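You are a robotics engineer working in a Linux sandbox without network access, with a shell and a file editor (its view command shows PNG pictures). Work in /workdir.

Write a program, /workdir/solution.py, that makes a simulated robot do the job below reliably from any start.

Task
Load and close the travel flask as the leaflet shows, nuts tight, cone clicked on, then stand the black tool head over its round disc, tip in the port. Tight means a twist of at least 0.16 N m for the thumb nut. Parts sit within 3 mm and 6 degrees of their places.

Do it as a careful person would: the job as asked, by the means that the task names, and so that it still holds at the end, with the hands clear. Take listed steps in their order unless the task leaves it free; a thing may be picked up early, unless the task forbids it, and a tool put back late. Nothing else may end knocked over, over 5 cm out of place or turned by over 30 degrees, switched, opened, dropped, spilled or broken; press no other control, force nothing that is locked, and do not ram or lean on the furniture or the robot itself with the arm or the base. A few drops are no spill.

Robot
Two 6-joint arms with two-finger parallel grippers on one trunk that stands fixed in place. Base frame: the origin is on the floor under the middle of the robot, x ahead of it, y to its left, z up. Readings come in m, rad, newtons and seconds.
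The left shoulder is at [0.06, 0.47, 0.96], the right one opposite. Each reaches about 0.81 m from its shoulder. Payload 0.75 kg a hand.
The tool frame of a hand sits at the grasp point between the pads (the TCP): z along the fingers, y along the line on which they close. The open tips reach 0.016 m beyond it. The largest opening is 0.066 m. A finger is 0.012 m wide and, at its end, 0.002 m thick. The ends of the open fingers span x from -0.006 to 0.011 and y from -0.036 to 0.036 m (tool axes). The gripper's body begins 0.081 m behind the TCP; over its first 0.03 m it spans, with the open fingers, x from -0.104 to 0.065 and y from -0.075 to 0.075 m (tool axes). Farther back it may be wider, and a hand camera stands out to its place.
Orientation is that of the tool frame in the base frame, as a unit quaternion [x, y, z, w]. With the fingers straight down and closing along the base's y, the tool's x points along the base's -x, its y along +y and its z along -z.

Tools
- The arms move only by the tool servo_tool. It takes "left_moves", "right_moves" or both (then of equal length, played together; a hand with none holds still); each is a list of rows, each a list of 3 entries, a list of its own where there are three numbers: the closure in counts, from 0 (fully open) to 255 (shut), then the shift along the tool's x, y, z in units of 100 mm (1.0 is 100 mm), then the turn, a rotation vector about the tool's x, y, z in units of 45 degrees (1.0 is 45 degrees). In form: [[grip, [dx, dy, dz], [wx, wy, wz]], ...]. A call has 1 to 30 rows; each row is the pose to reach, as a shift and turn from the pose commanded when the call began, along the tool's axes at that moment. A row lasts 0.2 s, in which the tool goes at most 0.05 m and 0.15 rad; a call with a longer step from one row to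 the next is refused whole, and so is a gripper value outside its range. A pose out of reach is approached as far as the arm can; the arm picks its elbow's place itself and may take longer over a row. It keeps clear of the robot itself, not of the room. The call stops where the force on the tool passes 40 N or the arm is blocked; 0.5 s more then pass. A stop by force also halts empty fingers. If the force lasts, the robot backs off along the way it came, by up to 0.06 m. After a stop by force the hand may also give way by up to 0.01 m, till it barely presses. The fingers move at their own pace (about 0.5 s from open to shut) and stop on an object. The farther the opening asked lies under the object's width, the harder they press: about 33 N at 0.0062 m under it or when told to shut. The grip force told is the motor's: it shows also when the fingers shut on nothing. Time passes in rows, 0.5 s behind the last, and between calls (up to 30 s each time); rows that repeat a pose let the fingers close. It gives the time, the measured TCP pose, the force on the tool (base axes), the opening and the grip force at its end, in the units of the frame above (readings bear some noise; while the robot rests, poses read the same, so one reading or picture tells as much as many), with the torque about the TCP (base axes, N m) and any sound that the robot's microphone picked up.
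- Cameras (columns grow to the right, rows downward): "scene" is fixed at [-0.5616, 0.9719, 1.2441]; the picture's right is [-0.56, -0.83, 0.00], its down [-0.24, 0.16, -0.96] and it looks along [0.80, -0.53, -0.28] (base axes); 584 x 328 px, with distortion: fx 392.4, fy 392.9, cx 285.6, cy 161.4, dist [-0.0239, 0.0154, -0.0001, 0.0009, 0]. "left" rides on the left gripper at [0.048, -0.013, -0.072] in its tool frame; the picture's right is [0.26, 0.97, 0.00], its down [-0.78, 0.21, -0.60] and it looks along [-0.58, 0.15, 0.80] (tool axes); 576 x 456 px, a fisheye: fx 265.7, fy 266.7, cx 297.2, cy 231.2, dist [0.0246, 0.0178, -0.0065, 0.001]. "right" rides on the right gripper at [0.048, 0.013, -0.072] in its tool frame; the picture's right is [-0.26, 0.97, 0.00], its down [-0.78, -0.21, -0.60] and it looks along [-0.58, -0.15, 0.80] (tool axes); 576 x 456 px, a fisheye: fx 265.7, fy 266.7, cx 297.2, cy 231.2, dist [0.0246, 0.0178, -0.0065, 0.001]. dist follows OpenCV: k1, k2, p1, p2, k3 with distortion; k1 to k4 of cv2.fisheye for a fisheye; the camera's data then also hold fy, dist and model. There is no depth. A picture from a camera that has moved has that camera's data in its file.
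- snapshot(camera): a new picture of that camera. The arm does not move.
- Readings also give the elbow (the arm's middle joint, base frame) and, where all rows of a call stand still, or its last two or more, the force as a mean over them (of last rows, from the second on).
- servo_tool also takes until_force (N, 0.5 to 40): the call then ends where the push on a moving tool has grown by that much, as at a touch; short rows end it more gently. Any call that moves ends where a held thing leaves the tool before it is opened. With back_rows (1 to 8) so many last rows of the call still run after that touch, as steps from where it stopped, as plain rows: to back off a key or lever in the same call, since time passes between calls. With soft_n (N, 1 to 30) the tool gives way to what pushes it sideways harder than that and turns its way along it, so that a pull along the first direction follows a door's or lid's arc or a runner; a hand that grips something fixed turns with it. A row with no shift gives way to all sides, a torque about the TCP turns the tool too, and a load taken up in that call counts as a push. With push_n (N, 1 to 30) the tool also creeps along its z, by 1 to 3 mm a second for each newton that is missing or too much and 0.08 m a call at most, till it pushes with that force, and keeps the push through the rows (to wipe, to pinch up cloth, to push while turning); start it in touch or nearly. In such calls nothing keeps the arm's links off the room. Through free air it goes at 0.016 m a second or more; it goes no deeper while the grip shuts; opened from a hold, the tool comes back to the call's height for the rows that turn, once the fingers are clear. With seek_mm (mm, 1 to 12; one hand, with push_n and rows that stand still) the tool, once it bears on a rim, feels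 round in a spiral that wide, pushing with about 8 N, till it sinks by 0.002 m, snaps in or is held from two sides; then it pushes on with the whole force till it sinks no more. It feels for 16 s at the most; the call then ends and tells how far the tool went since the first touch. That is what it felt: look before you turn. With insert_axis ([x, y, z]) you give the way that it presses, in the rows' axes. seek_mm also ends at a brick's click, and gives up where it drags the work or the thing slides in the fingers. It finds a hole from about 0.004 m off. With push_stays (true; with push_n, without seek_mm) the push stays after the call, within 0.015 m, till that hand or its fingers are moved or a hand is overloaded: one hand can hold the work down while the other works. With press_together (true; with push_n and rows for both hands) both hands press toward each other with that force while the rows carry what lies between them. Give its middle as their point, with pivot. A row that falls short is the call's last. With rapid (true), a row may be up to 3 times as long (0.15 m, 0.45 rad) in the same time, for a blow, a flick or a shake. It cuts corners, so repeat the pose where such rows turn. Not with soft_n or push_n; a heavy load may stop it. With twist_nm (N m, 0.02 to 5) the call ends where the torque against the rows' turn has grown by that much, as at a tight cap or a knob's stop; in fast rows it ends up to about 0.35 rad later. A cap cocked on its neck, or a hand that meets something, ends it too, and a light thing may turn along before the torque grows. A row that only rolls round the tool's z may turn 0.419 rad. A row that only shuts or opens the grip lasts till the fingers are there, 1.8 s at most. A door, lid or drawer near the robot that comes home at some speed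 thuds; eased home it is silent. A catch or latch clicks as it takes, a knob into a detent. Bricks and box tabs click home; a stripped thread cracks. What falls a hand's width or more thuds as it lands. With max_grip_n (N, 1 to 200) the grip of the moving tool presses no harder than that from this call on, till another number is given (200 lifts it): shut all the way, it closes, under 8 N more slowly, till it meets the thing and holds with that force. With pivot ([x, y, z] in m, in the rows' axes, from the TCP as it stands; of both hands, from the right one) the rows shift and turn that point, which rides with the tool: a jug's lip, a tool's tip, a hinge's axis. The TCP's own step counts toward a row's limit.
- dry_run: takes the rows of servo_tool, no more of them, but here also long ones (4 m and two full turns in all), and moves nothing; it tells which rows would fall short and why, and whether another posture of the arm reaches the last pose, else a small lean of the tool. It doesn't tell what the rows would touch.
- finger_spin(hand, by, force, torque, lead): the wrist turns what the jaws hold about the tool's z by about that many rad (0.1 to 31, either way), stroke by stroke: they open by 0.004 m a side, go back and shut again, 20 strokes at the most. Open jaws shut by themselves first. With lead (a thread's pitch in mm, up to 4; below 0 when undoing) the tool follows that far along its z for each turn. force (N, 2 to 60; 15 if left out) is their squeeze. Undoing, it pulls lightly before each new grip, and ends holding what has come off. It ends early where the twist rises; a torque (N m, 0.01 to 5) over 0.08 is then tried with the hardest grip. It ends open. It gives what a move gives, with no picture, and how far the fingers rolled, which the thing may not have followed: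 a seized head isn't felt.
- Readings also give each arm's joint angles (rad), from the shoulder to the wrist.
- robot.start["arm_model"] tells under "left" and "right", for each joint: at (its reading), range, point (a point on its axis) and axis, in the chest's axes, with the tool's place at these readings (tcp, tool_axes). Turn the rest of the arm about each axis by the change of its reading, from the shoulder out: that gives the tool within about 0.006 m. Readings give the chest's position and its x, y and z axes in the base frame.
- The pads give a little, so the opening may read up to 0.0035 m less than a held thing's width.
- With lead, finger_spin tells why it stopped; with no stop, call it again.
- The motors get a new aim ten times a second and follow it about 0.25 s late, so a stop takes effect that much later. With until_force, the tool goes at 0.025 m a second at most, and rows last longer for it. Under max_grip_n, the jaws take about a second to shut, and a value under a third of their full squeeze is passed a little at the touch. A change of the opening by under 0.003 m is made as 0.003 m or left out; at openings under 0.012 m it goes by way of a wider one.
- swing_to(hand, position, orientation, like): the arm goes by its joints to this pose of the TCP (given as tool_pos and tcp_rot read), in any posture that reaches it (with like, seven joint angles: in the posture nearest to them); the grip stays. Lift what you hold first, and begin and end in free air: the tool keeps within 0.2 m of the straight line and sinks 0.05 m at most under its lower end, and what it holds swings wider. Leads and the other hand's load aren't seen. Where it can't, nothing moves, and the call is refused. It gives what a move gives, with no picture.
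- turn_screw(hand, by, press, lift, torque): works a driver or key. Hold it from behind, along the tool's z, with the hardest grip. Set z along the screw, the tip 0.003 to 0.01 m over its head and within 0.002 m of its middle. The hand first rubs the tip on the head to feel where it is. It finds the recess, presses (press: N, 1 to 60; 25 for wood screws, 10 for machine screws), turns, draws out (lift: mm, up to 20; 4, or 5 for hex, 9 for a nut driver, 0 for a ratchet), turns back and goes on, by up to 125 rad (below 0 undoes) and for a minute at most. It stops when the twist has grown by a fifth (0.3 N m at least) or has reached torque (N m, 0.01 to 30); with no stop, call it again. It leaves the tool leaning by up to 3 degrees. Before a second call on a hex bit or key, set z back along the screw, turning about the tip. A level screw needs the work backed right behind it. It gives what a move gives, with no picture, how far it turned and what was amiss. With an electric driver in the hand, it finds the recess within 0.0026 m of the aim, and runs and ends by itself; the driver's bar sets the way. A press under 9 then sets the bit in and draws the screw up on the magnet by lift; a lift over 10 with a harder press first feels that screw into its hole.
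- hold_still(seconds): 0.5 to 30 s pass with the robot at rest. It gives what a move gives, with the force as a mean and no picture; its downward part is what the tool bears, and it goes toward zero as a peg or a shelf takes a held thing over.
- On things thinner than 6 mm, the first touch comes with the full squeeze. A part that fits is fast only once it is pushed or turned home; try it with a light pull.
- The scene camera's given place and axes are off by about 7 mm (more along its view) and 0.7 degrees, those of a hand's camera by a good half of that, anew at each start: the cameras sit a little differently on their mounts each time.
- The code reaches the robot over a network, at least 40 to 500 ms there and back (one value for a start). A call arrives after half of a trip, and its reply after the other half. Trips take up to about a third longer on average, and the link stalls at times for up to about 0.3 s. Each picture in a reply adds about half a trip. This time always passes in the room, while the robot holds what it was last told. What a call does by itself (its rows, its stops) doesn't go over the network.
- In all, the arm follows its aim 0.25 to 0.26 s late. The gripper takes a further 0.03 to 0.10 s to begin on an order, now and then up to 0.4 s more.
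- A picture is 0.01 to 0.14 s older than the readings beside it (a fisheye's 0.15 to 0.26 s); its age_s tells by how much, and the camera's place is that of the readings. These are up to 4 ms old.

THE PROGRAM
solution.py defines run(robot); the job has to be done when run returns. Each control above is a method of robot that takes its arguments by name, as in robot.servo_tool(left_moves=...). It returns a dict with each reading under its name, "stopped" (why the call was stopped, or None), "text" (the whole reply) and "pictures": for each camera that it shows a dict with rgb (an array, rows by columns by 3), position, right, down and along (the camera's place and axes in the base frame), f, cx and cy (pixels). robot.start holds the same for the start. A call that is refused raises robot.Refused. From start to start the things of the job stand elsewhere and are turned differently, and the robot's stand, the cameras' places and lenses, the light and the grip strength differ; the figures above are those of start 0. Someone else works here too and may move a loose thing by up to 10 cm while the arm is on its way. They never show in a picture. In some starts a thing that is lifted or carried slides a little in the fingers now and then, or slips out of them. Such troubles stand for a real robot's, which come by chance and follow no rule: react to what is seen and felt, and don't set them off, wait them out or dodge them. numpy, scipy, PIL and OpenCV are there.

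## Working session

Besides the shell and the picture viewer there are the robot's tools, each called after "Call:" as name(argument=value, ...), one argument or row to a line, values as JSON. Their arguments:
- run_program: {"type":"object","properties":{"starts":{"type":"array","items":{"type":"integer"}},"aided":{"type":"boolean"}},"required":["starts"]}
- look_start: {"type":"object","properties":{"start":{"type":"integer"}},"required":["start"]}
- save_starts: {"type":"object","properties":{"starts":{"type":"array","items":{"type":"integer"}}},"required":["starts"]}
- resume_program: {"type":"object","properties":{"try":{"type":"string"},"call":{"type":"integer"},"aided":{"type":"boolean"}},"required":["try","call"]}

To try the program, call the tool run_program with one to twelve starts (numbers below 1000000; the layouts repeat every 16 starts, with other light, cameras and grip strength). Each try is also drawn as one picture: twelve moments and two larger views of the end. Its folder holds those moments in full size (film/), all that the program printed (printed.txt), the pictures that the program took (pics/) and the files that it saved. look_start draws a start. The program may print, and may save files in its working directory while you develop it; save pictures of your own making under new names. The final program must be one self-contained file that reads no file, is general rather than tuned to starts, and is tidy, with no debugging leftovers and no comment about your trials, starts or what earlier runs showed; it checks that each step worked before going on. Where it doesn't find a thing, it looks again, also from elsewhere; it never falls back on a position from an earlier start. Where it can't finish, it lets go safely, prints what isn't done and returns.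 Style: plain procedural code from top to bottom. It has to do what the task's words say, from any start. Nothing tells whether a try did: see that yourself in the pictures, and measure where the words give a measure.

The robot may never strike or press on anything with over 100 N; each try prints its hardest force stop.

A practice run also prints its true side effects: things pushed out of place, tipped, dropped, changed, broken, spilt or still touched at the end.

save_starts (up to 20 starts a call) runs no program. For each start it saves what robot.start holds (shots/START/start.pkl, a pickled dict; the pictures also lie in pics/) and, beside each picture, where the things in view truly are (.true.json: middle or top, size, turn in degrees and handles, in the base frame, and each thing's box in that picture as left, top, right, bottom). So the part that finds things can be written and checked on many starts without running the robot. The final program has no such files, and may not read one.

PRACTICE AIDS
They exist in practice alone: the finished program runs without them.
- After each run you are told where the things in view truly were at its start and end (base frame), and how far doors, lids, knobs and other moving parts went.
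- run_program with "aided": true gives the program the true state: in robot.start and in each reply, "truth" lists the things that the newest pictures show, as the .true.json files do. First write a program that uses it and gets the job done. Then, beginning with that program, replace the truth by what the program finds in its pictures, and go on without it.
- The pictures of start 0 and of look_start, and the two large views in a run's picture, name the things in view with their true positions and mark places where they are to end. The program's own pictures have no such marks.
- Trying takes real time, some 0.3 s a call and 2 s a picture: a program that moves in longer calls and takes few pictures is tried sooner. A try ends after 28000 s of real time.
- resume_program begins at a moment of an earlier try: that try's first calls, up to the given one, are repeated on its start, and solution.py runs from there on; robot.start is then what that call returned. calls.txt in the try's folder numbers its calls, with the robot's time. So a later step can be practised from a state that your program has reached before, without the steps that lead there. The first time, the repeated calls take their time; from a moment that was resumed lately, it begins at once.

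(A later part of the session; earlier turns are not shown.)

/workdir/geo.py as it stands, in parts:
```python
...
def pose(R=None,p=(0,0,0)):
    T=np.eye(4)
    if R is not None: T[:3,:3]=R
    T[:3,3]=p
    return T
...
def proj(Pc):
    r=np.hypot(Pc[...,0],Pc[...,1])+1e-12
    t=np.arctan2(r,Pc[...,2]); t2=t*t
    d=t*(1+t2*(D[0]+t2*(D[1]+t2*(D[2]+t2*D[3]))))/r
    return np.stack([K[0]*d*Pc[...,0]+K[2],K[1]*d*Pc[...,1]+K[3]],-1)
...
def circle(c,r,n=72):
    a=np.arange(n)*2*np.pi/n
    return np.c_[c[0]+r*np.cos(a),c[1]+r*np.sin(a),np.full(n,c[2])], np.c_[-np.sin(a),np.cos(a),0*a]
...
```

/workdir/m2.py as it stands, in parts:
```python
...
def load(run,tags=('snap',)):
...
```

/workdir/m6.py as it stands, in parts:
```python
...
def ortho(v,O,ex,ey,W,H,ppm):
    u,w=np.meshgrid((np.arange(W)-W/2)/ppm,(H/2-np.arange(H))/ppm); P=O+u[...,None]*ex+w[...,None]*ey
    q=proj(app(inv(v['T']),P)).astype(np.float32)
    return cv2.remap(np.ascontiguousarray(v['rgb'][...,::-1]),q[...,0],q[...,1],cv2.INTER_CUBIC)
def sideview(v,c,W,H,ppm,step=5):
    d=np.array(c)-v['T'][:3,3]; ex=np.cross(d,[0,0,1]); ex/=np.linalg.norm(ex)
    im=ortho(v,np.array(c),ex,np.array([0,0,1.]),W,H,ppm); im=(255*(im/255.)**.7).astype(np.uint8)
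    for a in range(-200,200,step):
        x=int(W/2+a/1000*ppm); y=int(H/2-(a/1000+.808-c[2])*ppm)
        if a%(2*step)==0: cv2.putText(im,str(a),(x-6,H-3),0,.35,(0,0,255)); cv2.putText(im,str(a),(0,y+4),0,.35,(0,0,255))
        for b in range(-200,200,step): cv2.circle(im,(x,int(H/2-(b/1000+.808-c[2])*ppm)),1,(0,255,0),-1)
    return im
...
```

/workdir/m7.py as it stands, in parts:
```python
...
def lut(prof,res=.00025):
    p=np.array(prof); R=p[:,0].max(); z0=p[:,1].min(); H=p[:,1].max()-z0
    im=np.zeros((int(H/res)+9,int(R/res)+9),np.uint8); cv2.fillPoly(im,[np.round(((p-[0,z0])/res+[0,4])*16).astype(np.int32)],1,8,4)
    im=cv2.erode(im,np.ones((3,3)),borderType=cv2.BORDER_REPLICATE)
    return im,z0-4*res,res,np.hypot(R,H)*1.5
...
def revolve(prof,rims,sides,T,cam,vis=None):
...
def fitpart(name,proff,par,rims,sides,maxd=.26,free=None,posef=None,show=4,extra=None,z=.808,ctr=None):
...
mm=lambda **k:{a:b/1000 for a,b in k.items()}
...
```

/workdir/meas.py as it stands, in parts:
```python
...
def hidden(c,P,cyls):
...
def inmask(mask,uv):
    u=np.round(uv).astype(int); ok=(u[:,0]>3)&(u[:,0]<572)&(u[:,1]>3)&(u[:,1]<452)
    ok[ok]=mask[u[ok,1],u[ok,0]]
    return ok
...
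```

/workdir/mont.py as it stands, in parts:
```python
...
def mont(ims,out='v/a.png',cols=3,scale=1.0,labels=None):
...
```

```bash
cd /workdir && cat m2.py m4.py m5.py m6.py m7.py mont.py exp_cal.py
```

```text
from meas import *
from kin import *
def load(run,tags=('snap',)):
    log=pickle.load(open(f'/workdir/runs/{run}/log.pkl','rb')); views=[]
    tr={t['name']:t for t in log[0][1]['truth']}
    for k,(t,r) in enumerate(log):
        if t in tags:
            h,p=list(r['pictures'].items())[0]
            for x in r['truth']: tr={**tr,x['name']:x}
            views.append(dict(h=h,rgb=p['rgb'],img=prep(p['rgb']),T0=campose(p),T=campose(p),rd=log[k-1][1],prev=log[k-2],tr=tr,run=run,tag=t,k=k))
    for h in('left','right'):
        m=staticmask([v['rgb'] for v in views if v['h']==h])
        for v in views:
            if v['h']==h: v['mask']=m
    return log,views
par=dict(zt=.898,ro=.0968,ri=.069,lz=.82,lro=.0968,lri=.048,lrr=.0563,lzr=.816,dr=.0554,dz=.817,zr=.826,rr=.028,tx=-.019,ty=-.029,px=-.019,py=.029,ox=.033,oy=0,rb=.098,zb=.87,bw=.11,bl=-.38,br=.33,ex=-.15)
def model(p,c,v):
    fx,fy=v['tr']['travel flask']['centre'][:2]; lx,ly=v['tr']['small ring lid']['centre'][:2]; dx,dy=v['tr']['small round disc']['centre'][:2]
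    occ=[(fx,fy,.808,p['zt']-.001,.08),(fx,fy,.872,p['zt']-.001,.099)]
    M={}
    def add(k,C,o=occ): M[k]=(C[0],C[1],~hidden(c,C[0],o))
    add('fo',circle((fx,fy,p['zt']),p['ro'],120),[]); add('fi',circle((fx,fy,p['zt']),p['ri'],90),[])
    add('lo',circle((lx,ly,p['lz']),p['lro'],100)); add('lr',circle((lx,ly,p['lz']),p['lrr']))
    add('do',circle((dx,dy,p['dz']),p['dr']))
    x0,x1,y0,y1=fx-p['bw'],fx+p['bw'],fy+p['bl'],fy+p['br']
    add('b0',line((x0,y0,.808),(x0,y1,.808),140)); add('b1',line((x1,y0,.808),(x1,y1,.808),140))
    add('b2',line((x0,y0,.808),(x1,y0,.808),50)); add('b3',line((x0,y1,.808),(x1,y1,.808),50))
    return M
def align(v,par=par,model=model):
    for it in range(2):
        M=model(par,v['T'][:3,3],v); P=np.vstack([m[0][m[2]] for m in M.values()]); Tn=np.vstack([m[1][m[2]] for m in M.values()])
        ok=inmask(v['mask'],proj(app(inv(v['T']),P)))
        v['T']=coarse(v['img'],v['T'],P[ok],Tn[ok],*((.008,.05,45) if it==0 else (.004,.02,20)))
if __name__=='__main__':
  for run in('005_start9','005_start12'):
    log,views=load(run)
    for v in views: align(v)
    bundle(views,model,par,['zt','ro','ri','lz','lro','lrr','dr','dz'],iters=8,reach=5)
    print([ (v['n'],round(float(v['rms']),2)) for v in views if v['rms']>.33 or v['n']<150])
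    pickle.dump([v['T'] for v in views],open(f'T_{run}.pkl','wb'))
from m2 import *
def mount0(h):
    s=-1 if h=='left' else 1
    a=np.array([-.5768,-.153*s,.8024]); r=np.array([-.2563*s,.9666,0]); d=np.cross(a,r); u,_,v=np.linalg.svd(np.c_[r,d,a])
    return pose(u@v,[.0484,.013*s,-.0723])
G=[]
for run in('005_start9','005_start12'):
    log,views=load(run,('finger',))
    for h in('left','right'): G.append(dict(name=run+h,h=h,V=[dict(img=v['img'],rgb=v['rgb'],w=v['rd'][h+'_width']) for v in views if v['h']==h and v['rd'][h+'_width']>.02]))
for s in list(range(19))+[5001]:
    d=pickle.load(open(f'shots/{s}/start.pkl','rb'))
    for h in('left','right'): G.append(dict(name=f'{s}{h}',h=h,V=[dict(img=prep(d['pictures'][h]['rgb']),rgb=d['pictures'][h]['rgb'],w=d[h+'_width'])]))
# A outer tip, D outer far, B inner tip, C inner far, tip edge from B to E
fp=np.array([.0055,.0015,.0195,.022, -.0025,0.0,-.0245,.003, .0,.016,.0,.016])
def fmodel(p,w):
    L=[((p[0],p[1],.015),(p[2],p[3],-.025),20),((p[4],p[5],.014),(p[6],p[7],-.04),30),((-.0012,p[8],p[9]),(.0042,p[10],p[11]),5)]
    P=[];T=[];pol=[]
    for s in(-1,1):
        for (a,b,n),o in zip(L,(1,-1,1)):
            x,t=line(a,b,n); P.append((x+[0,w/2,0])*[1,s,1]); T.append(t*[1,s,1]*o*s)
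    return np.vstack(P),np.vstack(T)
def mnt(g): return pose(rv(g['x'][3:])@mount0(g['h'])[:3,:3],mount0(g['h'])[:3,3]+g['x'][:3])
def pickpol(img,uv,n,reach):
    d,g=profiles(img,uv,n,reach+1); s=np.maximum(SG*g.mean(2),0)
    w=s*np.exp(-.5*(d/reach)**2); pk=(s[:,1:-1]>=s[:,:-2])&(s[:,1:-1]>s[:,2:])
    k=np.argmax(w[:,1:-1]*pk,1)+1; i=np.arange(len(uv)); a,b,c=s[i,k-1],s[i,k],s[i,k+1]
    return d[k]+.5*np.clip(.5*(a-c)/(a-2*b+c-1e-9),-1,1),b*pk[i,k-1]
SG=1
if __name__=='__main__':
    g=G[0]; g['x']=np.array([.0043,.001,0,0,0,0]); v=g['V'][0]; P,T=fmodel(fp,v['w']); uv,n=uvn(mnt(g),P,T)
    im=big(v['rgb'],2)
    for a,b in zip(uv,n): cv2.line(im,tuple((a*2).astype(int)),tuple((a*2+b*12).astype(int)),(0,255,0)); cv2.circle(im,tuple((a*2).astype(int)),2,(0,0,255),-1)
    cv2.imwrite('v/a.png',im)
from m4 import *
g=G[0]; g['x']=np.array([.0043,.001,0,0,0,0]); M=mnt(g)
def tri(obs):
    A=np.zeros((3,3)); b=np.zeros(3)
    for s,w,uv in obs:
        o=M[:3,3]*[1,s,1]-[0,w/2,0]; d=(M[:3,:3]@rays(uv))*[1,s,1]; Q=np.eye(3)-np.outer(d,d); A+=Q; b+=Q@o
    return np.linalg.solve(A,b)
print('A',tri([(-1,.066,(213,165)),(1,.066,(375,204)),(-1,.027,(262.5,175)),(1,.027,(331,191.5))]))
print('B',tri([(-1,.066,(213,185)),(1,.066,(366,223)),(1,.027,(323,212))]))
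print('hole tip',tri([(-1,.066,(194,201)),(1,.066,(383,242)),(1,.027,(335,232))]))
def online(pts,z):
    # plane pairs through camera for each finger -> 3D line
    N=[];d=[]
    for s,w,u1,u2 in pts:
        o=M[:3,3]*[1,s,1]-[0,w/2,0]; n=np.cross((M[:3,:3]@rays(u1))*[1,s,1],(M[:3,:3]@rays(u2))*[1,s,1]); n/=np.linalg.norm(n); N.append(n); d.append(n@o)
    N=np.array(N); return [np.linalg.lstsq(N[:,:2],d-N[:,2]*zz,rcond=None)[0] for zz in z]
o=online([(-1,.066,(210,165),(100,192)),(1,.066,(377,204),(490,286)),(-1,.027,(260,175),(142,213)),(1,.027,(333,192),(455,279))],(.015,-.025)); print(o)
i=online([(-1,.066,(213,185),(135,370)),(1,.066,(366,223),(390,400)),(1,.027,(323,212),(335,405))],(.014,-.04)); print(i)
fp=np.r_[o[0],o[1],i[0],i[1],0,.016,0,.016]
import m4
def fmodel(p,w):
    L=[((p[0],p[1],.015),(p[2],p[3],-.025),20),((p[4],p[5],.014),(p[6],p[7],-.04),30),((-.0012,p[8],p[9]),(.0062,p[10],p[11]),5)]
    P=[];T=[]
    for s in(-1,1):
        for (a,b,n),o in zip(L,(1,-1,1)):
            x,t=line(a,b,n); P.append((x+[0,w/2,0])*[1,s,1]); T.append(t*[1,s,1]*o*s)
    return np.vstack(P),np.vstack(T)
def search(g,fp):
    rng=np.random.default_rng(0); g['x']=np.zeros(6)
    for rep,sg,reach in((0,.004,60),(1,.002,20)):
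        S=[];J=[]
        for v in g['V'][:3]:
            P,T=fmodel(fp,v['w']); uv,n=uvn(mnt(g),P,T); d,gr=profiles(v['img'],uv,n,reach,1); S.append(np.clip(gr.mean(2),-.01,.04))
            J.append(np.stack([((proj(app(inv(pose(None,1e-5*e)@mnt(g)),P))-uv)*n).sum(1)/1e-5 for e in np.eye(3)],1))
        s=np.vstack(S); J=np.vstack(J); mu=np.zeros(3); C=np.eye(3)*sg**2; i=np.arange(len(s))
        for b in(4,3,2,1.5,1,1):
            X=rng.multivariate_normal(mu,C,2000); sc=cv2.GaussianBlur(s,(0,1),b)[i,np.clip(np.round(X@J.T+reach).astype(int),0,len(d)-1)].mean(1)
            top=X[np.argsort(-sc)[:40]]; mu=top.mean(0); C=np.cov(top.T)*1.5
        g['x'][:3]+=mu
fp0=fp.copy()
for outer in range(2):
  for g in G: search(g,fp)
  for it in range(8):
    N=12+6*len(G); H=np.zeros((N,N)); b=np.zeros(N); H[:12,:12]+=np.eye(12)/.003**2; b[:12]+=(fp-fp0)/.003**2
    for j in(9,11): H[j,j]+=1/.00002**2; b[j]+=(fp[j]-.016)/.00002**2
    for k,g in enumerate(G):
        sl=slice(12+6*k,18+6*k); pr=1/np.array([.003]*3+[.005]*3)**2; H[sl,sl]+=np.diag(pr); b[sl]+=pr*g['x']; rr=[]
        for v in g['V']:
            P,T=fmodel(fp,v['w']); uv,n=uvn(mnt(g),P,T); off,s=pickpol(v['img'],uv,n,5 if it<4 else 2); ok=s>.01; tgt=uv+n*off[:,None]
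            f=lambda p,x:((proj(app(inv(mnt(dict(g,x=x))),fmodel(p,v['w'])[0]))-tgt)*n).sum(1)
            r=f(fp,g['x']); J=np.zeros((len(r),N))
            for j in range(12): J[:,j]=(f(fp+1e-5*np.eye(12)[j],g['x'])-r)/1e-5
            for j in range(6): J[:,12+6*k+j]=(f(fp,g['x']+1e-5*np.eye(6)[j])-r)/1e-5
            w=ok/(1+(r/max(.4,3*.6**it))**2)**2/.5**2; H+=J.T@(J*w[:,None]); b+=J.T@(w*r); rr+=list(r[ok])
        g['mad']=np.median(np.abs(rr)); g['n']=len(rr)/len(g['V'])
    x=-np.linalg.solve(H,b); fp=fp+x[:12]
    for k,g in enumerate(G): g['x']=g['x']+x[12+6*k:18+6*k]
print('fp',np.round(fp*1000,2)); sd=np.sqrt(np.diag(np.linalg.inv(H))); print(np.round(sd[:18]*1000,2))
for g in G[:14]: print(g['name'],np.round(g['x'][:3]*1000,1),np.round(np.degrees(g['x'][3:]),2),round(g['mad'],2),g['n'])
print([(g['name'],round(float(g['mad']),2),g['n']) for g in G if g['mad']>.2 or g['n']<70])
for h in('left','right'):
    X=np.array([g['x'] for g in G[4:] if g['h']==h]); print(h,X.mean(0)*1000,X.std(0)*1000,abs(X).max(0)*1000)
from m2 import *
V=[]
for run in('005_start9','005_start12'):
    log,views=load(run); Ts=pickle.load(open(f'T_{run}.pkl','rb'))
    for v,T in zip(views,Ts): v['T']=T; V.append(v)
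log,views=load('004_start3'); Ts=pickle.load(open('m1.pkl','rb'))[1]
for v,T in zip(views,Ts): v['T']=T
bundle(views,model,par,[],iters=4,reach=3,verbose=False); V+=views
def ortho(v,O,ex,ey,W,H,ppm):
    u,w=np.meshgrid((np.arange(W)-W/2)/ppm,(H/2-np.arange(H))/ppm); P=O+u[...,None]*ex+w[...,None]*ey
    q=proj(app(inv(v['T']),P)).astype(np.float32)
    return cv2.remap(np.ascontiguousarray(v['rgb'][...,::-1]),q[...,0],q[...,1],cv2.INTER_CUBIC)
def sideview(v,c,W,H,ppm,step=5):
    d=np.array(c)-v['T'][:3,3]; ex=np.cross(d,[0,0,1]); ex/=np.linalg.norm(ex)
    im=ortho(v,np.array(c),ex,np.array([0,0,1.]),W,H,ppm); im=(255*(im/255.)**.7).astype(np.uint8)
    for a in range(-200,200,step):
        x=int(W/2+a/1000*ppm); y=int(H/2-(a/1000+.808-c[2])*ppm)
        if a%(2*step)==0: cv2.putText(im,str(a),(x-6,H-3),0,.35,(0,0,255)); cv2.putText(im,str(a),(0,y+4),0,.35,(0,0,255))
        for b in range(-200,200,step): cv2.circle(im,(x,int(H/2-(b/1000+.808-c[2])*ppm)),1,(0,255,0),-1)
    return im
def best(name,dz=0,n=3,key=None):
    o=[]
    for v in V:
        if name not in v['tr']: continue
        t=v['tr'][name]; c=np.array(t['centre'])+[0,0,dz]; u=proj(app(inv(v['T']),c[None]+np.array([[0,0,0],[.015,0,0],[-.015,0,0],[0,.015,0],[0,-.015,0]])))
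        if t.get('tilt',0)>5 and name!='tool head' or not inmask(v['mask'],u).all() or hidden(v['T'][:3,3],c[None],[(*v['tr']['travel flask']['centre'][:2],.8,.9,.11)])[0] and name!='travel flask': continue
        d=c-v['T'][:3,3]; L=np.linalg.norm(d); o.append((np.hypot(*d[:2])/L/L,v,c))
    o.sort(key=lambda a:-a[0]); return o[:n]
if __name__=='__main__':
    ims=[]
    for nm in('teal mini puck','orange mini puck','port cone','thumb nut','small round disc'):
        for s,v,c in best(nm,n=2): ims.append(sideview(v,c,450,400,6000))
    for s,v,c in best('travel flask',n=2): ims.append(sideview(v,c,450,400,2000,10))
    mont(ims,cols=4)
from m6 import *
def lut(prof,res=.00025):
    p=np.array(prof); R=p[:,0].max(); z0=p[:,1].min(); H=p[:,1].max()-z0
    im=np.zeros((int(H/res)+9,int(R/res)+9),np.uint8); cv2.fillPoly(im,[np.round(((p-[0,z0])/res+[0,4])*16).astype(np.int32)],1,8,4)
    im=cv2.erode(im,np.ones((3,3)),borderType=cv2.BORDER_REPLICATE)
    return im,z0-4*res,res,np.hypot(R,H)*1.5
def blocked(L,c,P):
    im,z0,res,size=L; d=c-P; d/=np.linalg.norm(d,axis=1,keepdims=True)
    Q=P[:,None]+d[:,None]*(np.linspace(0,1,70)**1.5*size+.0005)[None,:,None]
    i=np.clip(((Q[...,2]-z0)/res+.5).astype(int),0,im.shape[0]-1); j=np.minimum((np.hypot(Q[...,0],Q[...,1])/res+.5).astype(int),im.shape[1]-1)
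    return im[i,j].any(1)
def revolve(prof,rims,sides,T,cam,vis=None):
    c=app(inv(T),cam); M={}
    for i in rims: M[f'r{i}']=circle((0,0,prof[i][1]),prof[i][0],40)
    rho=np.hypot(c[0],c[1]); a=np.arctan2(c[1],c[0]); okk={}
    for i in sides:
        (r0,z0),(r1,z1)=prof[i],prof[i+1]; k=(r0+(c[2]-z0)*(r1-r0)/(z1-z0))/rho
        for s in(-1,1):
            b=a+s*np.arccos(np.clip(k,-1,1)); e=np.array([np.cos(b),np.sin(b)]); M[f's{i}{s}']=line((*(r0*e),z0),(*(r1*e),z1),10); okk[f's{i}{s}']=abs(k)<.95
    return {k:(app(T,P),Tn@T[:3,:3].T,(~blocked(vis,c,P))&okk.get(k,True)) for k,(P,Tn) in M.items()}
def fitpart(name,proff,par,rims,sides,maxd=.26,free=None,posef=None,show=4,extra=None,z=.808,ctr=None):
    keys={}; W=[]
    for v in V:
        if name not in v['tr']: continue
        t=v['tr'][name]; c=np.array(t['centre']); F=v['tr']['travel flask']['centre']
        if (t.get('tilt',0)>5 and not posef) or np.linalg.norm(c-v['T'][:3,3])>maxd or not inmask(v['mask'],proj(app(inv(v['T']),c[None])))[0]: continue
        if v['run']=='004_start3' and name in('teal mini puck','thumb nut'): continue
        k=keys.setdefault((v['run'],tuple(c)),len(keys)); par.setdefault(f'x{k}',c[0]); par.setdefault(f'y{k}',c[1]); W.append(dict(v,key=k,F=F))
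    L={}
    def mdl(p,cam,v):
        prof=proff(p)
        if p is par: L['l']=lut(prof)
        T=posef(p,v['key']) if posef else pose(None,(p[f"x{v['key']}"],p[f"y{v['key']}"],z))
        M=revolve(prof,rims,sides,T,cam,L['l'])
        if extra: M.update(extra(p,T,cam,v))
        if name!='travel flask': M={k:(P,Tn,s&~hidden(cam,P,[(*v['F'][:2],.8,.898,.098)])) for k,(P,Tn,s) in M.items()}
        return M
    print(name,len(W)); bundle(W,mdl,par,[k for k in par if free is None or k in free or k[0] in 'xy' and k[1].isdigit()],iters=8,reach=3,fixcam=True)
    W.sort(key=lambda v:np.linalg.norm(np.array(v['tr'][name]['centre'])-v['T'][:3,3])); ims=[]
    for v in W[:show]:
        c=np.array(v['tr'][name]['centre']); u=proj(app(inv(v['T']),c)); rad=max(v['tr'][name]['size'])*.7*266/np.linalg.norm(c-v['T'][:3,3]); s=min(225/rad,6)
        im=overlay(v,mdl,par,s); ims.append(cv2.getRectSubPix(im,(450,450),(float(u[0]*s),float(u[1]*s))))
    return ims
mm=lambda **k:{a:b/1000 for a,b in k.items()}
if __name__=='__main__':
    ims=[]
    for nm in('teal mini puck','orange mini puck'):
        ims+=fitpart(nm,lambda p:[(0,0),(p['r'],0),(p['r'],p['h']),(p['s'],p['h']),(p['s'],p['t']),(0,p['t'])],mm(r=25,h=16,s=6.5,t=44),[1,2,4],[1,3],show=1)
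    ims+=fitpart('port cone',lambda p:[(0,0),(p['r'],0),(p['r'],p['h']),(p['s'],p['t']),(p['c'],p['t']),(p['b'],p['u']),(p['b'],.01),(0,.01)],mm(r=27,h=4,s=19,t=27,c=8.5,b=6.3,u=24),[1,2,3,4,5],[2],show=2)
    ims+=fitpart('thumb nut',lambda p:[(p['b'],0),(.008,0),(.008,p['h']),(p['r'],p['h']),(p['r'],p['t']),(p['b'],p['t'])],mm(r=12,h=3,t=15,b=2.7),[3,4,5],[3],show=2)
    ims+=fitpart('small round disc',lambda p:[(0,0),(p['r'],0),(p['r'],p['h']),(p['s'],p['h']),(p['s'],p['t']),(p['b'],p['t']),(p['b'],.005),(0,.005)],mm(r=55.4,h=9,s=12.5,t=20,b=7),[2,3,4,5],[3],show=2)
    def holes(p,T,cam,v): return {f'h{s}':(app(T,circle((0,s*p['hy'],p['h']),p['hr'],16)[0]),circle((0,0,0),1,16)[1],np.ones(16,bool)) for s in(-1,1)}
    ims+=fitpart('small ring lid',lambda p:[(p['b'],0),(p['r'],0),(p['r'],p['h']),(p['s'],p['h']),(p['s2'],p['h2']),(p['s2'],p['t']),(p['b'],p['t'])],mm(r=96.6,h=12.8,s=57.2,s2=56,h2=11.5,t=6,b=48,hy=83,hr=3.2),[0,2,3,5,6],[],show=2,extra=holes)
    def rings(p,T,cam,v):
        M={}
        for k,a in enumerate((0,120,240)):
            Tk=T@pose(None,(p['rc']*np.cos(np.radians(a)),p['rc']*np.sin(np.radians(a)),0)); prof=[(p['ra'],p['zf']),(p['rb'],p['zf']),(p['rb'],p['zr']),(p['ra'],p['zr'])]
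            c=app(inv(T),cam)
            for n,(P,Tn,s) in revolve(prof,[0,1,2,3],[],Tk,cam,lut(prof)).items():
                Q=app(inv(T),P); e=Q+(c-Q)*((.09-Q[:,2])/(c[2]-Q[:,2]))[:,None]; M[f'{k}{n}']=(P,Tn,s&(np.hypot(e[:,0],e[:,1])<.066))
        for s in(-1,1):
            prof=[(0,.09),(p['sr'],.09),(p['sr'],.11),(0,.11)]
            for n,x in revolve(prof,[],[1],T@pose(None,(0,s*p['sy'],0)),cam,lut(prof)).items(): M[f'st{s}{n}']=x
        return M
    ims+=fitpart('travel flask',lambda p:[(0,0),(p['b'],0),(p['b'],p['c']),(p['k'],p['c']),(p['k'],p['kt']),(p['r'],p['h']),(p['i'],p['h']),(p['j'],p['g']),(p['j'],p['zf']),(0,p['zf'])],mm(b=80,c=62,k=98,kt=88,r=97,h=90,i=69,j=67.5,g=88.5,zf=12,rc=35,ra=26,rb=29,zr=18,sr=2.5,sy=83),[1,3,5,6,7,8],[1,3],show=2,extra=rings)
    mont(ims,cols=4)
import sys, cv2, numpy as np
def mont(ims,out='v/a.png',cols=3,scale=1.0,labels=None):
    ims=[cv2.imread(i) if isinstance(i,str) else i for i in ims]
    H=max(i.shape[0] for i in ims); W=max(i.shape[1] for i in ims)
    o=[]
    for k,i in enumerate(ims):
        c=np.zeros((H,W,3),np.uint8); c[:i.shape[0],:i.shape[1]]=i
        if scale!=1: c=cv2.resize(c,None,fx=scale,fy=scale,interpolation=cv2.INTER_CUBIC if scale>1 else cv2.INTER_AREA)
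        if labels: cv2.putText(c,str(labels[k]),(4,14),0,0.5,(0,255,255),1)
        o.append(c)
    cols=min(cols,len(o))
    while len(o)%cols: o.append(np.zeros_like(o[0]))
    cv2.imwrite('/workdir/'+out,np.vstack([np.hstack(o[r:r+cols]) for r in range(0,len(o),cols)]))
if __name__=='__main__':
    mont(sys.argv[4:],sys.argv[1],int(sys.argv[2]),float(sys.argv[3]),[a.split('/')[-1][:-4] for a in sys.argv[4:]])
from kin import *
def run(robot):
    rng=np.random.default_rng(1)
    log=[('start',robot.start)]
    tr={t['name']:t for t in robot.start['truth']}
    F=np.array(tr['travel flask']['centre'][:2])
    def swing(h,p,R):
        try: log.append(('swing',dict(robot.swing_to(hand=h,position=list(p),orientation=Rot.from_matrix(R).as_quat().tolist()),cmd=pose(R,p)))); return True
        except robot.Refused as e: return False
    def snap(h,tag='snap'):
        log.append(('hold',robot.hold_still(seconds=0.6))); log.append((tag,robot.snapshot(camera=h)))
    for h,sy in(('left',.47),('right',-.47)):
        S=np.array([.06,sy]); n=0
        while n<30:
            if h=='left': p=np.r_[F+rng.uniform([-.15,-.2],[.05,.2]),rng.uniform(.985,1.06)]
            else: p=np.r_[F+rng.uniform([-.15,-.38],[.0,-.1]),rng.uniform(.985,1.06)]
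            d=p[:2]-S; az=np.degrees(np.arctan2(d[1],d[0]))
            R=tilted(az+rng.uniform(-100,100),rng.uniform(-10,35),az+rng.uniform(-50,50))
            w=p-.2*R[:,2]
            if np.linalg.norm(w-[.06,sy,.96])>.595: continue
            c=p+R@[.048,0,-.072]; al=R@[-.58,0,.8]
            hit=c+al*(.808-c[2])/al[2]
            if al[2]>-.6 or abs(hit[0]-F[0])>.13 or abs(hit[1]-F[1])>.38: continue
            if not swing(h,p,R): continue
            snap(h); n+=1
            if n%3==0:
                v=rng.normal(size=6); v[:3]*=.05; v[3:]*=.05
                log.append(('servo',robot.servo_tool(**{h+'_moves':[[0,v[:3].tolist(),v[3:].tolist()]]*2}))); snap(h)
        if h=='left': swing(h,np.r_[F+[0.0,.22],.99],tilted(0)); swing(h,np.r_[F+[0.0,.225],.87],tilted(0))
        else: swing(h,np.r_[F+[-.05,-.26],.99],tilted(60)); swing(h,np.r_[F+[-.05,-.26],.885],tilted(70))
        for g in(0,50,100,150,200,230,255,200,100,0):
            log.append(('grip',dict(robot.servo_tool(**{h+'_moves':[[g,[0,0,0],[0,0,0]]]*2}),g=g))); snap(h,'finger')
            print(g,log[-2][1][h+'_width'],log[-2][1][h+'_gripper_force'],end='; ')
        swing(h,np.r_[.3,sy*.8,1.05],tilted(0))
    pickle.dump(log,open('log.pkl','wb'))
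```

View /workdir/start0/pics/000_left.png

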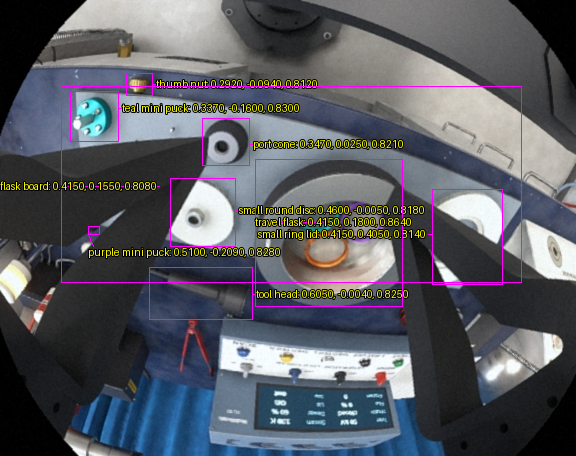

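View /workdir/start0/pics/000_scene.png

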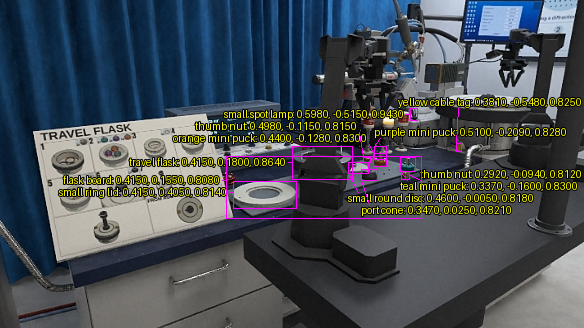

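```bash
cd /workdir && export OMP_NUM_THREADS=1 && cat > m8.py <<'E'
from m6 import *
# rings: top-down orthos at several heights from the views nearest above the flask
o=[]
for v in V:
    F=np.array(v['tr']['travel flask']['centre']); d=v['T'][:3,3]-F
    u=proj(app(inv(v['T']),F[None]+np.array([[0,0,0],[.03,0,0],[-.03,0,0],[0,.03,0],[0,-.03,0]])))
    if inmask(v['mask'],u).all(): o.append((np.hypot(*d[:2]),v,F))
o.sort(key=lambda a:a[0])
print([(round(a[0],3),a[1]['run'],a[1]['k'],np.round(a[1]['T'][:3,3]-a[2],3)) for a in o[:10]])
ims=[]
for d,v,F in o[:6]:
    im=ortho(v,np.r_[F[:2],.835],np.array([0,-1.,0]),np.array([1.,0,0]),500,500,2500)
    for a in range(-100,101,10):
        for b in range(-100,101,10): cv2.circle(im,(int(250+a*2.5),int(250+b*2.5)),1,(0,255,0) if a and b else (0,0,255),-1)
    ims.append(im)
mont(ims,cols=3)
E
python3 m8.py; cat shots/0/pics/*left*.true.json | head -c 3000; ls runs/004_start3 runs/004_start3/pics | head -80
```

```text
[(np.float64(0.04), '005_start9', 6, array([0.022, 0.034, 0.223])), (np.float64(0.05), '005_start12', 6, array([0.032, 0.038, 0.223])), (np.float64(0.053), '005_start9', 102, array([-0.053,  0.002,  0.243])), (np.float64(0.06), '005_start9', 105, array([-0.06 , -0.005,  0.257])), (np.float64(0.063), '004_start3', 7, array([-0.061, -0.012,  0.182])), (np.float64(0.063), '005_start9', 108, array([-0.063,  0.001,  0.256])), (np.float64(0.064), '004_start3', 15, array([-0.063,  0.011,  0.214])), (np.float64(0.065), '004_start3', 9, array([-0.052,  0.038,  0.178])), (np.float64(0.066), '005_start9', 36, array([-0.058,  0.032,  0.202])), (np.float64(0.067), '004_start3', 5, array([-0.066, -0.015,  0.224]))]
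{"time_s": 0.0, "things": [{"name": "orange mini puck", "centre": [0.44, -0.128, 0.83], "size": [0.05, 0.05, 0.044], "yaw": -180.0, "tilt": 0, "foot_top_z": [0.808, 0.852]}, {"name": "purple mini puck", "centre": [0.51, -0.209, 0.828], "size": [0.05, 0.05, 0.044], "yaw": 44.0, "tilt": 18, "foot_top_z": [0.796, 0.86], "box": [88, 226, 99, 234]}, {"name": "teal mini puck", "centre": [0.337, -0.16, 0.83], "size": [0.05, 0.05, 0.044], "yaw": -90.0, "tilt": 0, "foot_top_z": [0.808, 0.852], "box": [70, 91, 118, 141]}, {"name": "small ring lid", "centre": [0.415, 0.405, 0.814], "size": [0.189, 0.188, 0.012], "yaw": -90.0, "tilt": 0, "foot_top_z": [0.808, 0.82], "box": [432, 189, 502, 284]}, {"name": "small round disc", "centre": [0.46, -0.005, 0.818], "size": [0.11, 0.11, 0.02], "yaw": -90.0, "tilt": 0, "foot_top_z": [0.808, 0.828], "box": [170, 178, 235, 246]}, {"name": "tool head", "centre": [0.605, -0.004, 0.825], "size": [0.066, 0.057, 0.185], "yaw": 147.0, "tilt": 83, "foot_top_z": [0.776, 0.873], "box": [149, 267, 252, 319]}, {"name": "thumb nut", "centre": [0.292, -0.094, 0.812], "size": [0.024, 0.024, 0.015], "yaw": 88.0, "tilt": 90, "foot_top_z": [0.795, 0.828], "box": [126, 73, 152, 95]}, {"name": "thumb nut", "centre": [0.498, -0.115, 0.815], "size": [0.024, 0.024, 0.015], "yaw": -50.0, "tilt": 0, "foot_top_z": [0.808, 0.823]}, {"name": "port cone", "centre": [0.347, 0.025, 0.821], "size": [0.054, 0.054, 0.027], "yaw": -90.0, "tilt": 0, "foot_top_z": [0.808, 0.835], "box": [202, 118, 249, 165]}, {"name": "travel flask", "centre": [0.415, 0.18, 0.864], "size": [0.196, 0.196, 0.112], "yaw": -90.0, "tilt": 0, "foot_top_z": [0.808, 0.92], "box": [255, 159, 402, 306]}, {"name": "flask board", "centre": [0.415, 0.155, 0.808], "size": [0.71, 0.22, 0.016], "yaw": -90.0, "tilt":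 0, "foot_top_z": [0.8, 0.816], "box": [61, 86, 521, 282]}, {"name": "yellow cable tag", "centre": [0.381, -0.548, 0.825], "moves": "turns", "axis": [-0.64, -0.77, 0.0], "pivot": [0.38, -0.55, 0.84], "now": 0.0, "shut_open": [-70.0, 70.0]}, {"name": "small spot lamp", "centre": [0.598, -0.515, 0.943], "size": [0.062, 0.043, 0.048], "yaw": -90.0, "tilt": 0, "foot_top_z": [0.918, 0.967]}]}runs/004_start3:
calls.txt
film
film.png
log.pkl
pics
printed.txt
solution.py

runs/004_start3/pics:
000_left.json
000_left.png
000_right.json
000_right.png
000_scene.json
000_scene.png
002_left.json
002_left.png
005_left.json
005_left.png
007_left.json
007_left.png
009_left.json
009_left.png
012_left.json
012_left.png
014_left.json
014_left.png
016_left.json
016_left.png
018_left.json
018_left.png
021_left.json
021_left.png
023_left.json
023_left.png
025_left.json
025_left.png
027_left.json
027_left.png
030_right.json
030_right.png
032_right.json
032_right.png
034_right.json
034_right.png
036_right.json
036_right.png
039_right.json
039_right.png
041_right.json
041_right.png
```

View /workdir/v/a.png

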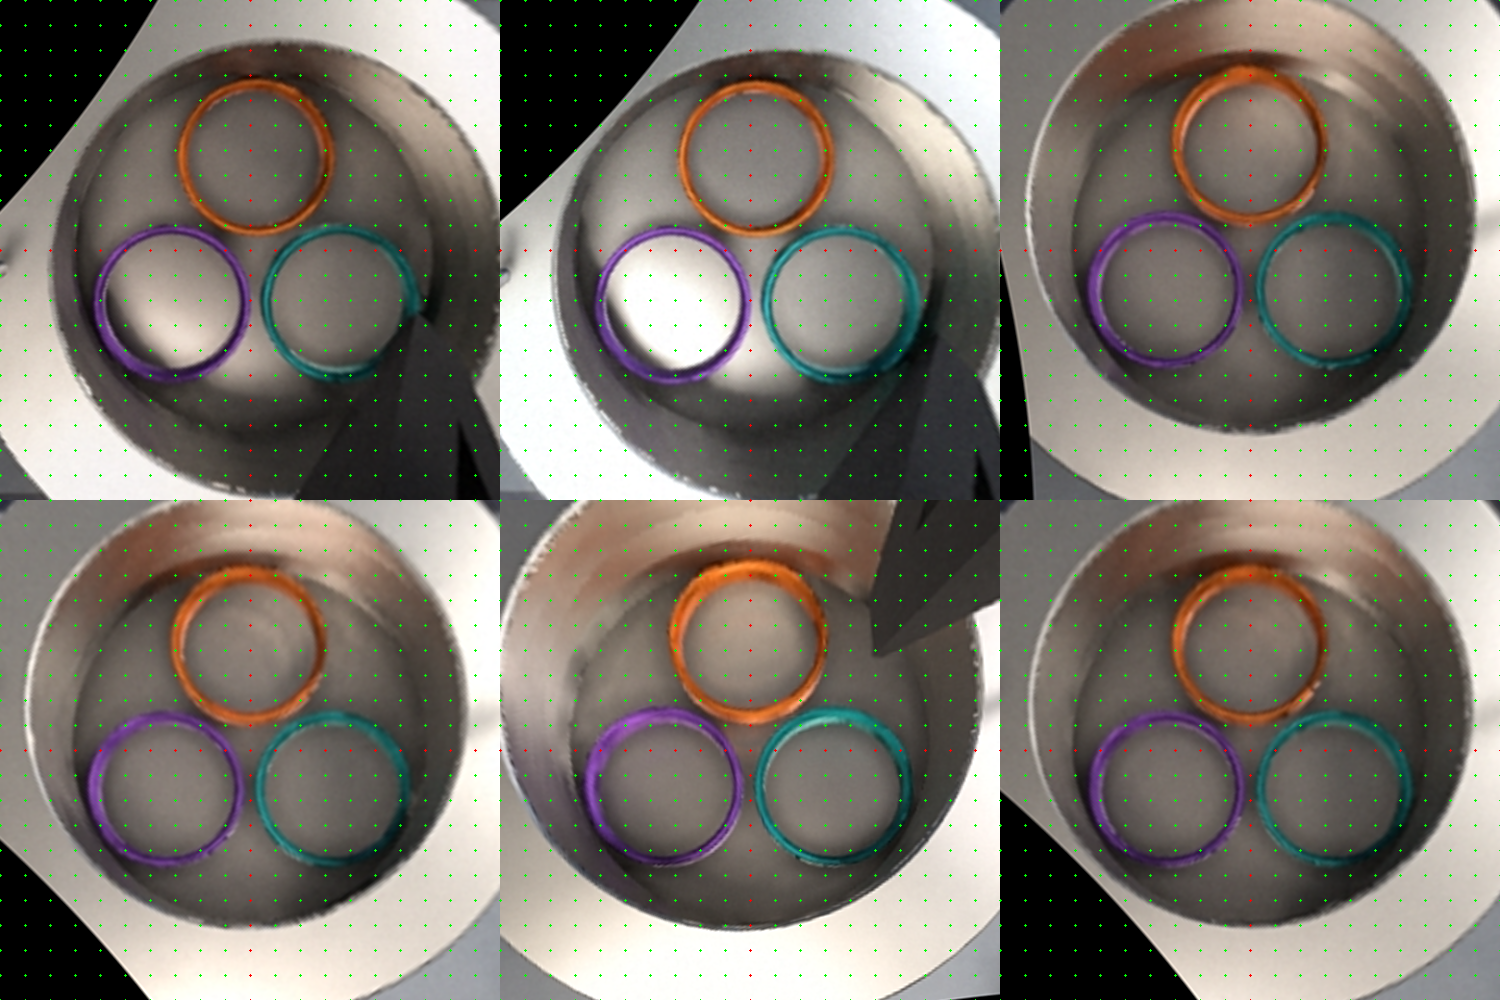

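```bash
cd /workdir && export OMP_NUM_THREADS=1 && cat > m8.py <<'E'
from m7 import *
def rings(p,T,cam,v):
    M={}
    for k,a in enumerate((0,120,240)):
        Tk=T@pose(None,(p['rc']*np.cos(np.radians(a)),p['rc']*np.sin(np.radians(a)),0)); prof=[(p['ra'],p['zf']),(p['rb'],p['zf']),(p['rb'],p['zr']),(p['ra'],p['zr'])]
        c=app(inv(T),cam)
        for n,(P,Tn,s) in revolve(prof,[0,1,2,3],[],Tk,cam,lut(prof)).items():
            Q=app(inv(T),P); e=Q+(c-Q)*((.09-Q[:,2])/(c[2]-Q[:,2]))[:,None]; M[f'{k}{n}']=(P,Tn,s&(np.hypot(e[:,0],e[:,1])<.066))
    for s in(-1,1):
        prof=[(0,.09),(p['sr'],.09),(p['sr'],.11),(0,.11)]
        for n,x in revolve(prof,[],[1],T@pose(None,(0,s*p['sy'],0)),cam,lut(prof)).items(): M[f'st{s}{n}']=x
    return M
ims=fitpart('travel flask',lambda p:[(0,0),(p['b'],0),(p['b'],p['c']),(p['k'],p['c']),(p['k'],p['kt']),(p['r'],p['h']),(p['i'],p['h']),(p['j'],p['g']),(p['j'],p['zf']),(0,p['zf'])],mm(b=80,c=55,k=98,kt=88,r=97,h=90,i=69,j=68,g=88.5,zf=34,rc=36.5,ra=26,rb=29,zr=42,sr=2.5,sy=83),[1,3,5,6,7,8],[1,3],show=0,extra=rings,maxd=.22)
o=[]
for v in V:
    F=np.array(v['tr']['travel flask']['centre'])
    for s in(-1,1):
        c=np.r_[F[0],F[1]+s*.083,.908]; u=proj(app(inv(v['T']),c[None]+np.array([[0,0,0],[.01,0,0],[-.01,0,0],[0,.01,0],[0,-.01,0]])))
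        d=c-v['T'][:3,3]; L=np.linalg.norm(d)
        if inmask(v['mask'],u).all(): o.append((np.hypot(*d[:2])/L/L,v,c))
o.sort(key=lambda a:-a[0])
ims=[sideview(v,c,400,400,8000) for s,v,c in o[:4]]
o=[]
for v in V:
    F=np.array(v['tr']['travel flask']['centre']); c=np.r_[F[0]+.036,F[1],.846];u=proj(app(inv(v['T']),c[None]+np.array([[0,0,0],[.02,0,0],[-.02,0,0],[0,.02,0],[0,-.02,0]])))
    d=c-v['T'][:3,3]; L=np.linalg.norm(d)
    if inmask(v['mask'],u).all() and np.hypot(*(c-d*.052/-d[2]*-1*-1-F)[:2])<.06: o.append((np.hypot(*d[:2])/L/L,v,c))
o.sort(key=lambda a:-a[0])
ims+=[sideview(v,c,400,400,4000) for s,v,c in o[:4]]
mont(ims,cols=4)
E
python3 m8.py
```

```text
travel flask 6
b=80.00(20.00) c=55.00(20.00) k=98.00(20.00) kt=88.00(20.00) r=97.05(0.04) h=90.02(0.06) i=68.97(0.03) j=68.27(0.03) g=90.78(0.08) zf=37.90(0.07) rc=36.15(0.01) ra=25.59(0.01) rb=29.08(0.01) zr=44.02(0.06) sr=1.84(0.02) sy=83.25(0.03) x0=414.98(0.02) y0=179.92(0.01) x1=414.82(0.03) y1=80.05(0.02) x2=414.98(0.02) y2=179.81(0.01)
0r0:+0.21/0.37 0r1:+0.13/0.30 0r2:+0.07/0.39 0r3:-0.11/0.20 1r0:+0.17/0.39 1r1:-0.25/0.50 1r2:+0.03/0.27 1r3:-0.15/0.27 2r0:+0.34/0.48 2r1:-0.37/0.68 2r2:-0.03/0.28 2r3:+0.08/0.20 r5:+0.01/0.25 r6:-0.08/0.39 r7:+0.36/0.78 r8:+0.03/0.35 st-1s1-1:+0.01/0.23 st-1s11:-1.77/1.79 st1s1-1:-0.09/0.22 st1s11:-0.01/0.14
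```

View /workdir/v/a.png

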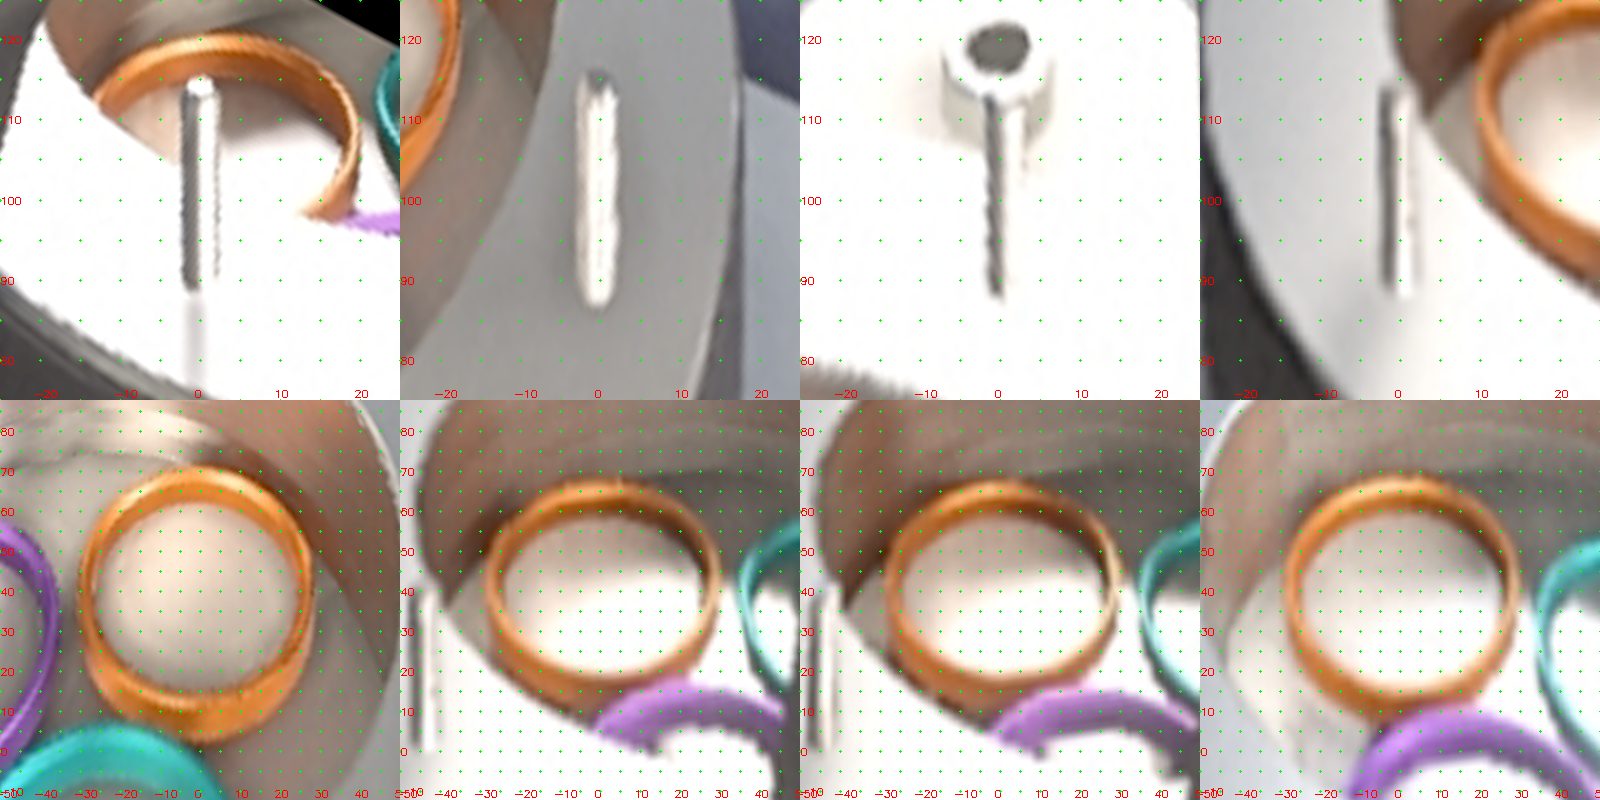

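```bash
cd /workdir && export OMP_NUM_THREADS=1
cat > m9.py <<'E'
from m6 import *
o=[]
for v in V:
    if 'tool head' not in v['tr']: continue
    c=np.array(v['tr']['tool head']['centre']); F=v['tr']['travel flask']['centre']
    Q=c[None]+np.array([[0,y,0] for y in np.linspace(-.09,.09,7)])
    u=proj(app(inv(v['T']),Q))
    d=c-v['T'][:3,3]; L=np.linalg.norm(d)
    if inmask(v['mask'],u).all() and not hidden(v['T'][:3,3],Q,[(*F[:2],.8,.9,.1)]).any(): o.append((L,v,c))
o.sort(key=lambda a:a[0]); ims=[]
for L,v,c in o[:6]:
    print(round(L,3),v['run'],v['k'],v['tr']['tool head'],np.round(v['T'][:3,3]-c,3))
    d=c-v['T'][:3,3]; ex=np.array([0,-1.,0]); ey=np.cross(ex,d); ey/=np.linalg.norm(ey); ey*=np.sign(ey[2]+ey[0])
    im=ortho(v,c,ex,ey,800,320,3600); im=(255*(im/255.)**.5).astype(np.uint8)
    for a in range(-110,111,10):
        cv2.putText(im,str(a),(int(400+a*3.6)-8,315),0,.33,(0,0,255))
        for b in range(-40,41,10): cv2.circle(im,(int(400+a*3.6),int(160+b*3.6)),1,(0,255,0) if a and b else (0,0,255),-1)
    ims.append(im)
mont(ims,cols=2)
E
python3 m9.py; for s in 0 1 2 3 4 5 6 7 8 9 10 11 12 13 14 15; do python3 - <<E
import json
t={x['name']:x for x in json.load(open('/workdir/shots/$s/pics/000_left.true.json'))['things']}
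F=t['travel flask']['centre']; x=t.get('tool head')
print($s,[round(a-b,3) for a,b in zip(x['centre'],F)][:2],x['centre'][2],x['yaw'],x['tilt'])
E
done
```

```text
0.18 004_start3 23 {'name': 'tool head', 'centre': [0.605, -0.004, 0.825], 'size': [0.066, 0.057, 0.185], 'yaw': 147.0, 'tilt': 83, 'foot_top_z': [0.776, 0.873]} [-0.126  0.078  0.103]
0.215 004_start3 35 {'name': 'tool head', 'centre': [0.605, -0.004, 0.825], 'size': [0.066, 0.057, 0.185], 'yaw': 147.0, 'tilt': 83, 'foot_top_z': [0.776, 0.873]} [-0.13  -0.106  0.135]
0.317 004_start3 33 {'name': 'tool head', 'centre': [0.605, -0.004, 0.825], 'size': [0.066, 0.057, 0.185], 'yaw': 147.0, 'tilt': 83, 'foot_top_z': [0.776, 0.873]} [-0.207 -0.173  0.166]
0.376 005_start9 216 {'name': 'tool head', 'centre': [0.605, -0.004, 0.825], 'size': [0.066, 0.057, 0.185], 'yaw': 147.0, 'tilt': 83, 'foot_top_z': [0.776, 0.873]} [-0.296 -0.082  0.217]
0.378 005_start12 6 {'name': 'tool head', 'centre': [0.605, -0.104, 0.825], 'size': [0.066, 0.057, 0.185], 'yaw': 147.0, 'tilt': 83, 'foot_top_z': [0.776, 0.873]} [-0.158  0.222  0.262]
0.38 005_start9 6 {'name': 'tool head', 'centre': [0.605, -0.004, 0.825], 'size': [0.066, 0.057, 0.185], 'yaw': 147.0, 'tilt': 83, 'foot_top_z': [0.776, 0.873]} [-0.168  0.218  0.262]
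0 [0.19, -0.184] 0.825 147.0 83
1 [0.19, -0.184] 0.825 147.0 83
2 [0.19, -0.184] 0.825 147.0 83
3 [0.19, -0.184] 0.825 147.0 83
4 [0.19, -0.184] 0.825 147.0 83
5 [0.19, -0.184] 0.825 147.0 83
6 [0.19, -0.184] 0.825 147.0 83
7 [0.19, -0.184] 0.825 147.0 83
8 [0.19, -0.184] 0.825 147.0 83
9 [0.19, -0.184] 0.825 147.0 83
10 [0.19, -0.184] 0.825 147.0 83
11 [0.19, -0.184] 0.825 147.0 83
12 [0.19, -0.184] 0.825 147.0 83
13 [0.19, -0.184] 0.825 147.0 83
14 [0.19, -0.184] 0.825 147.0 83
15 [0.19, -0.184] 0.825 147.0 83
```

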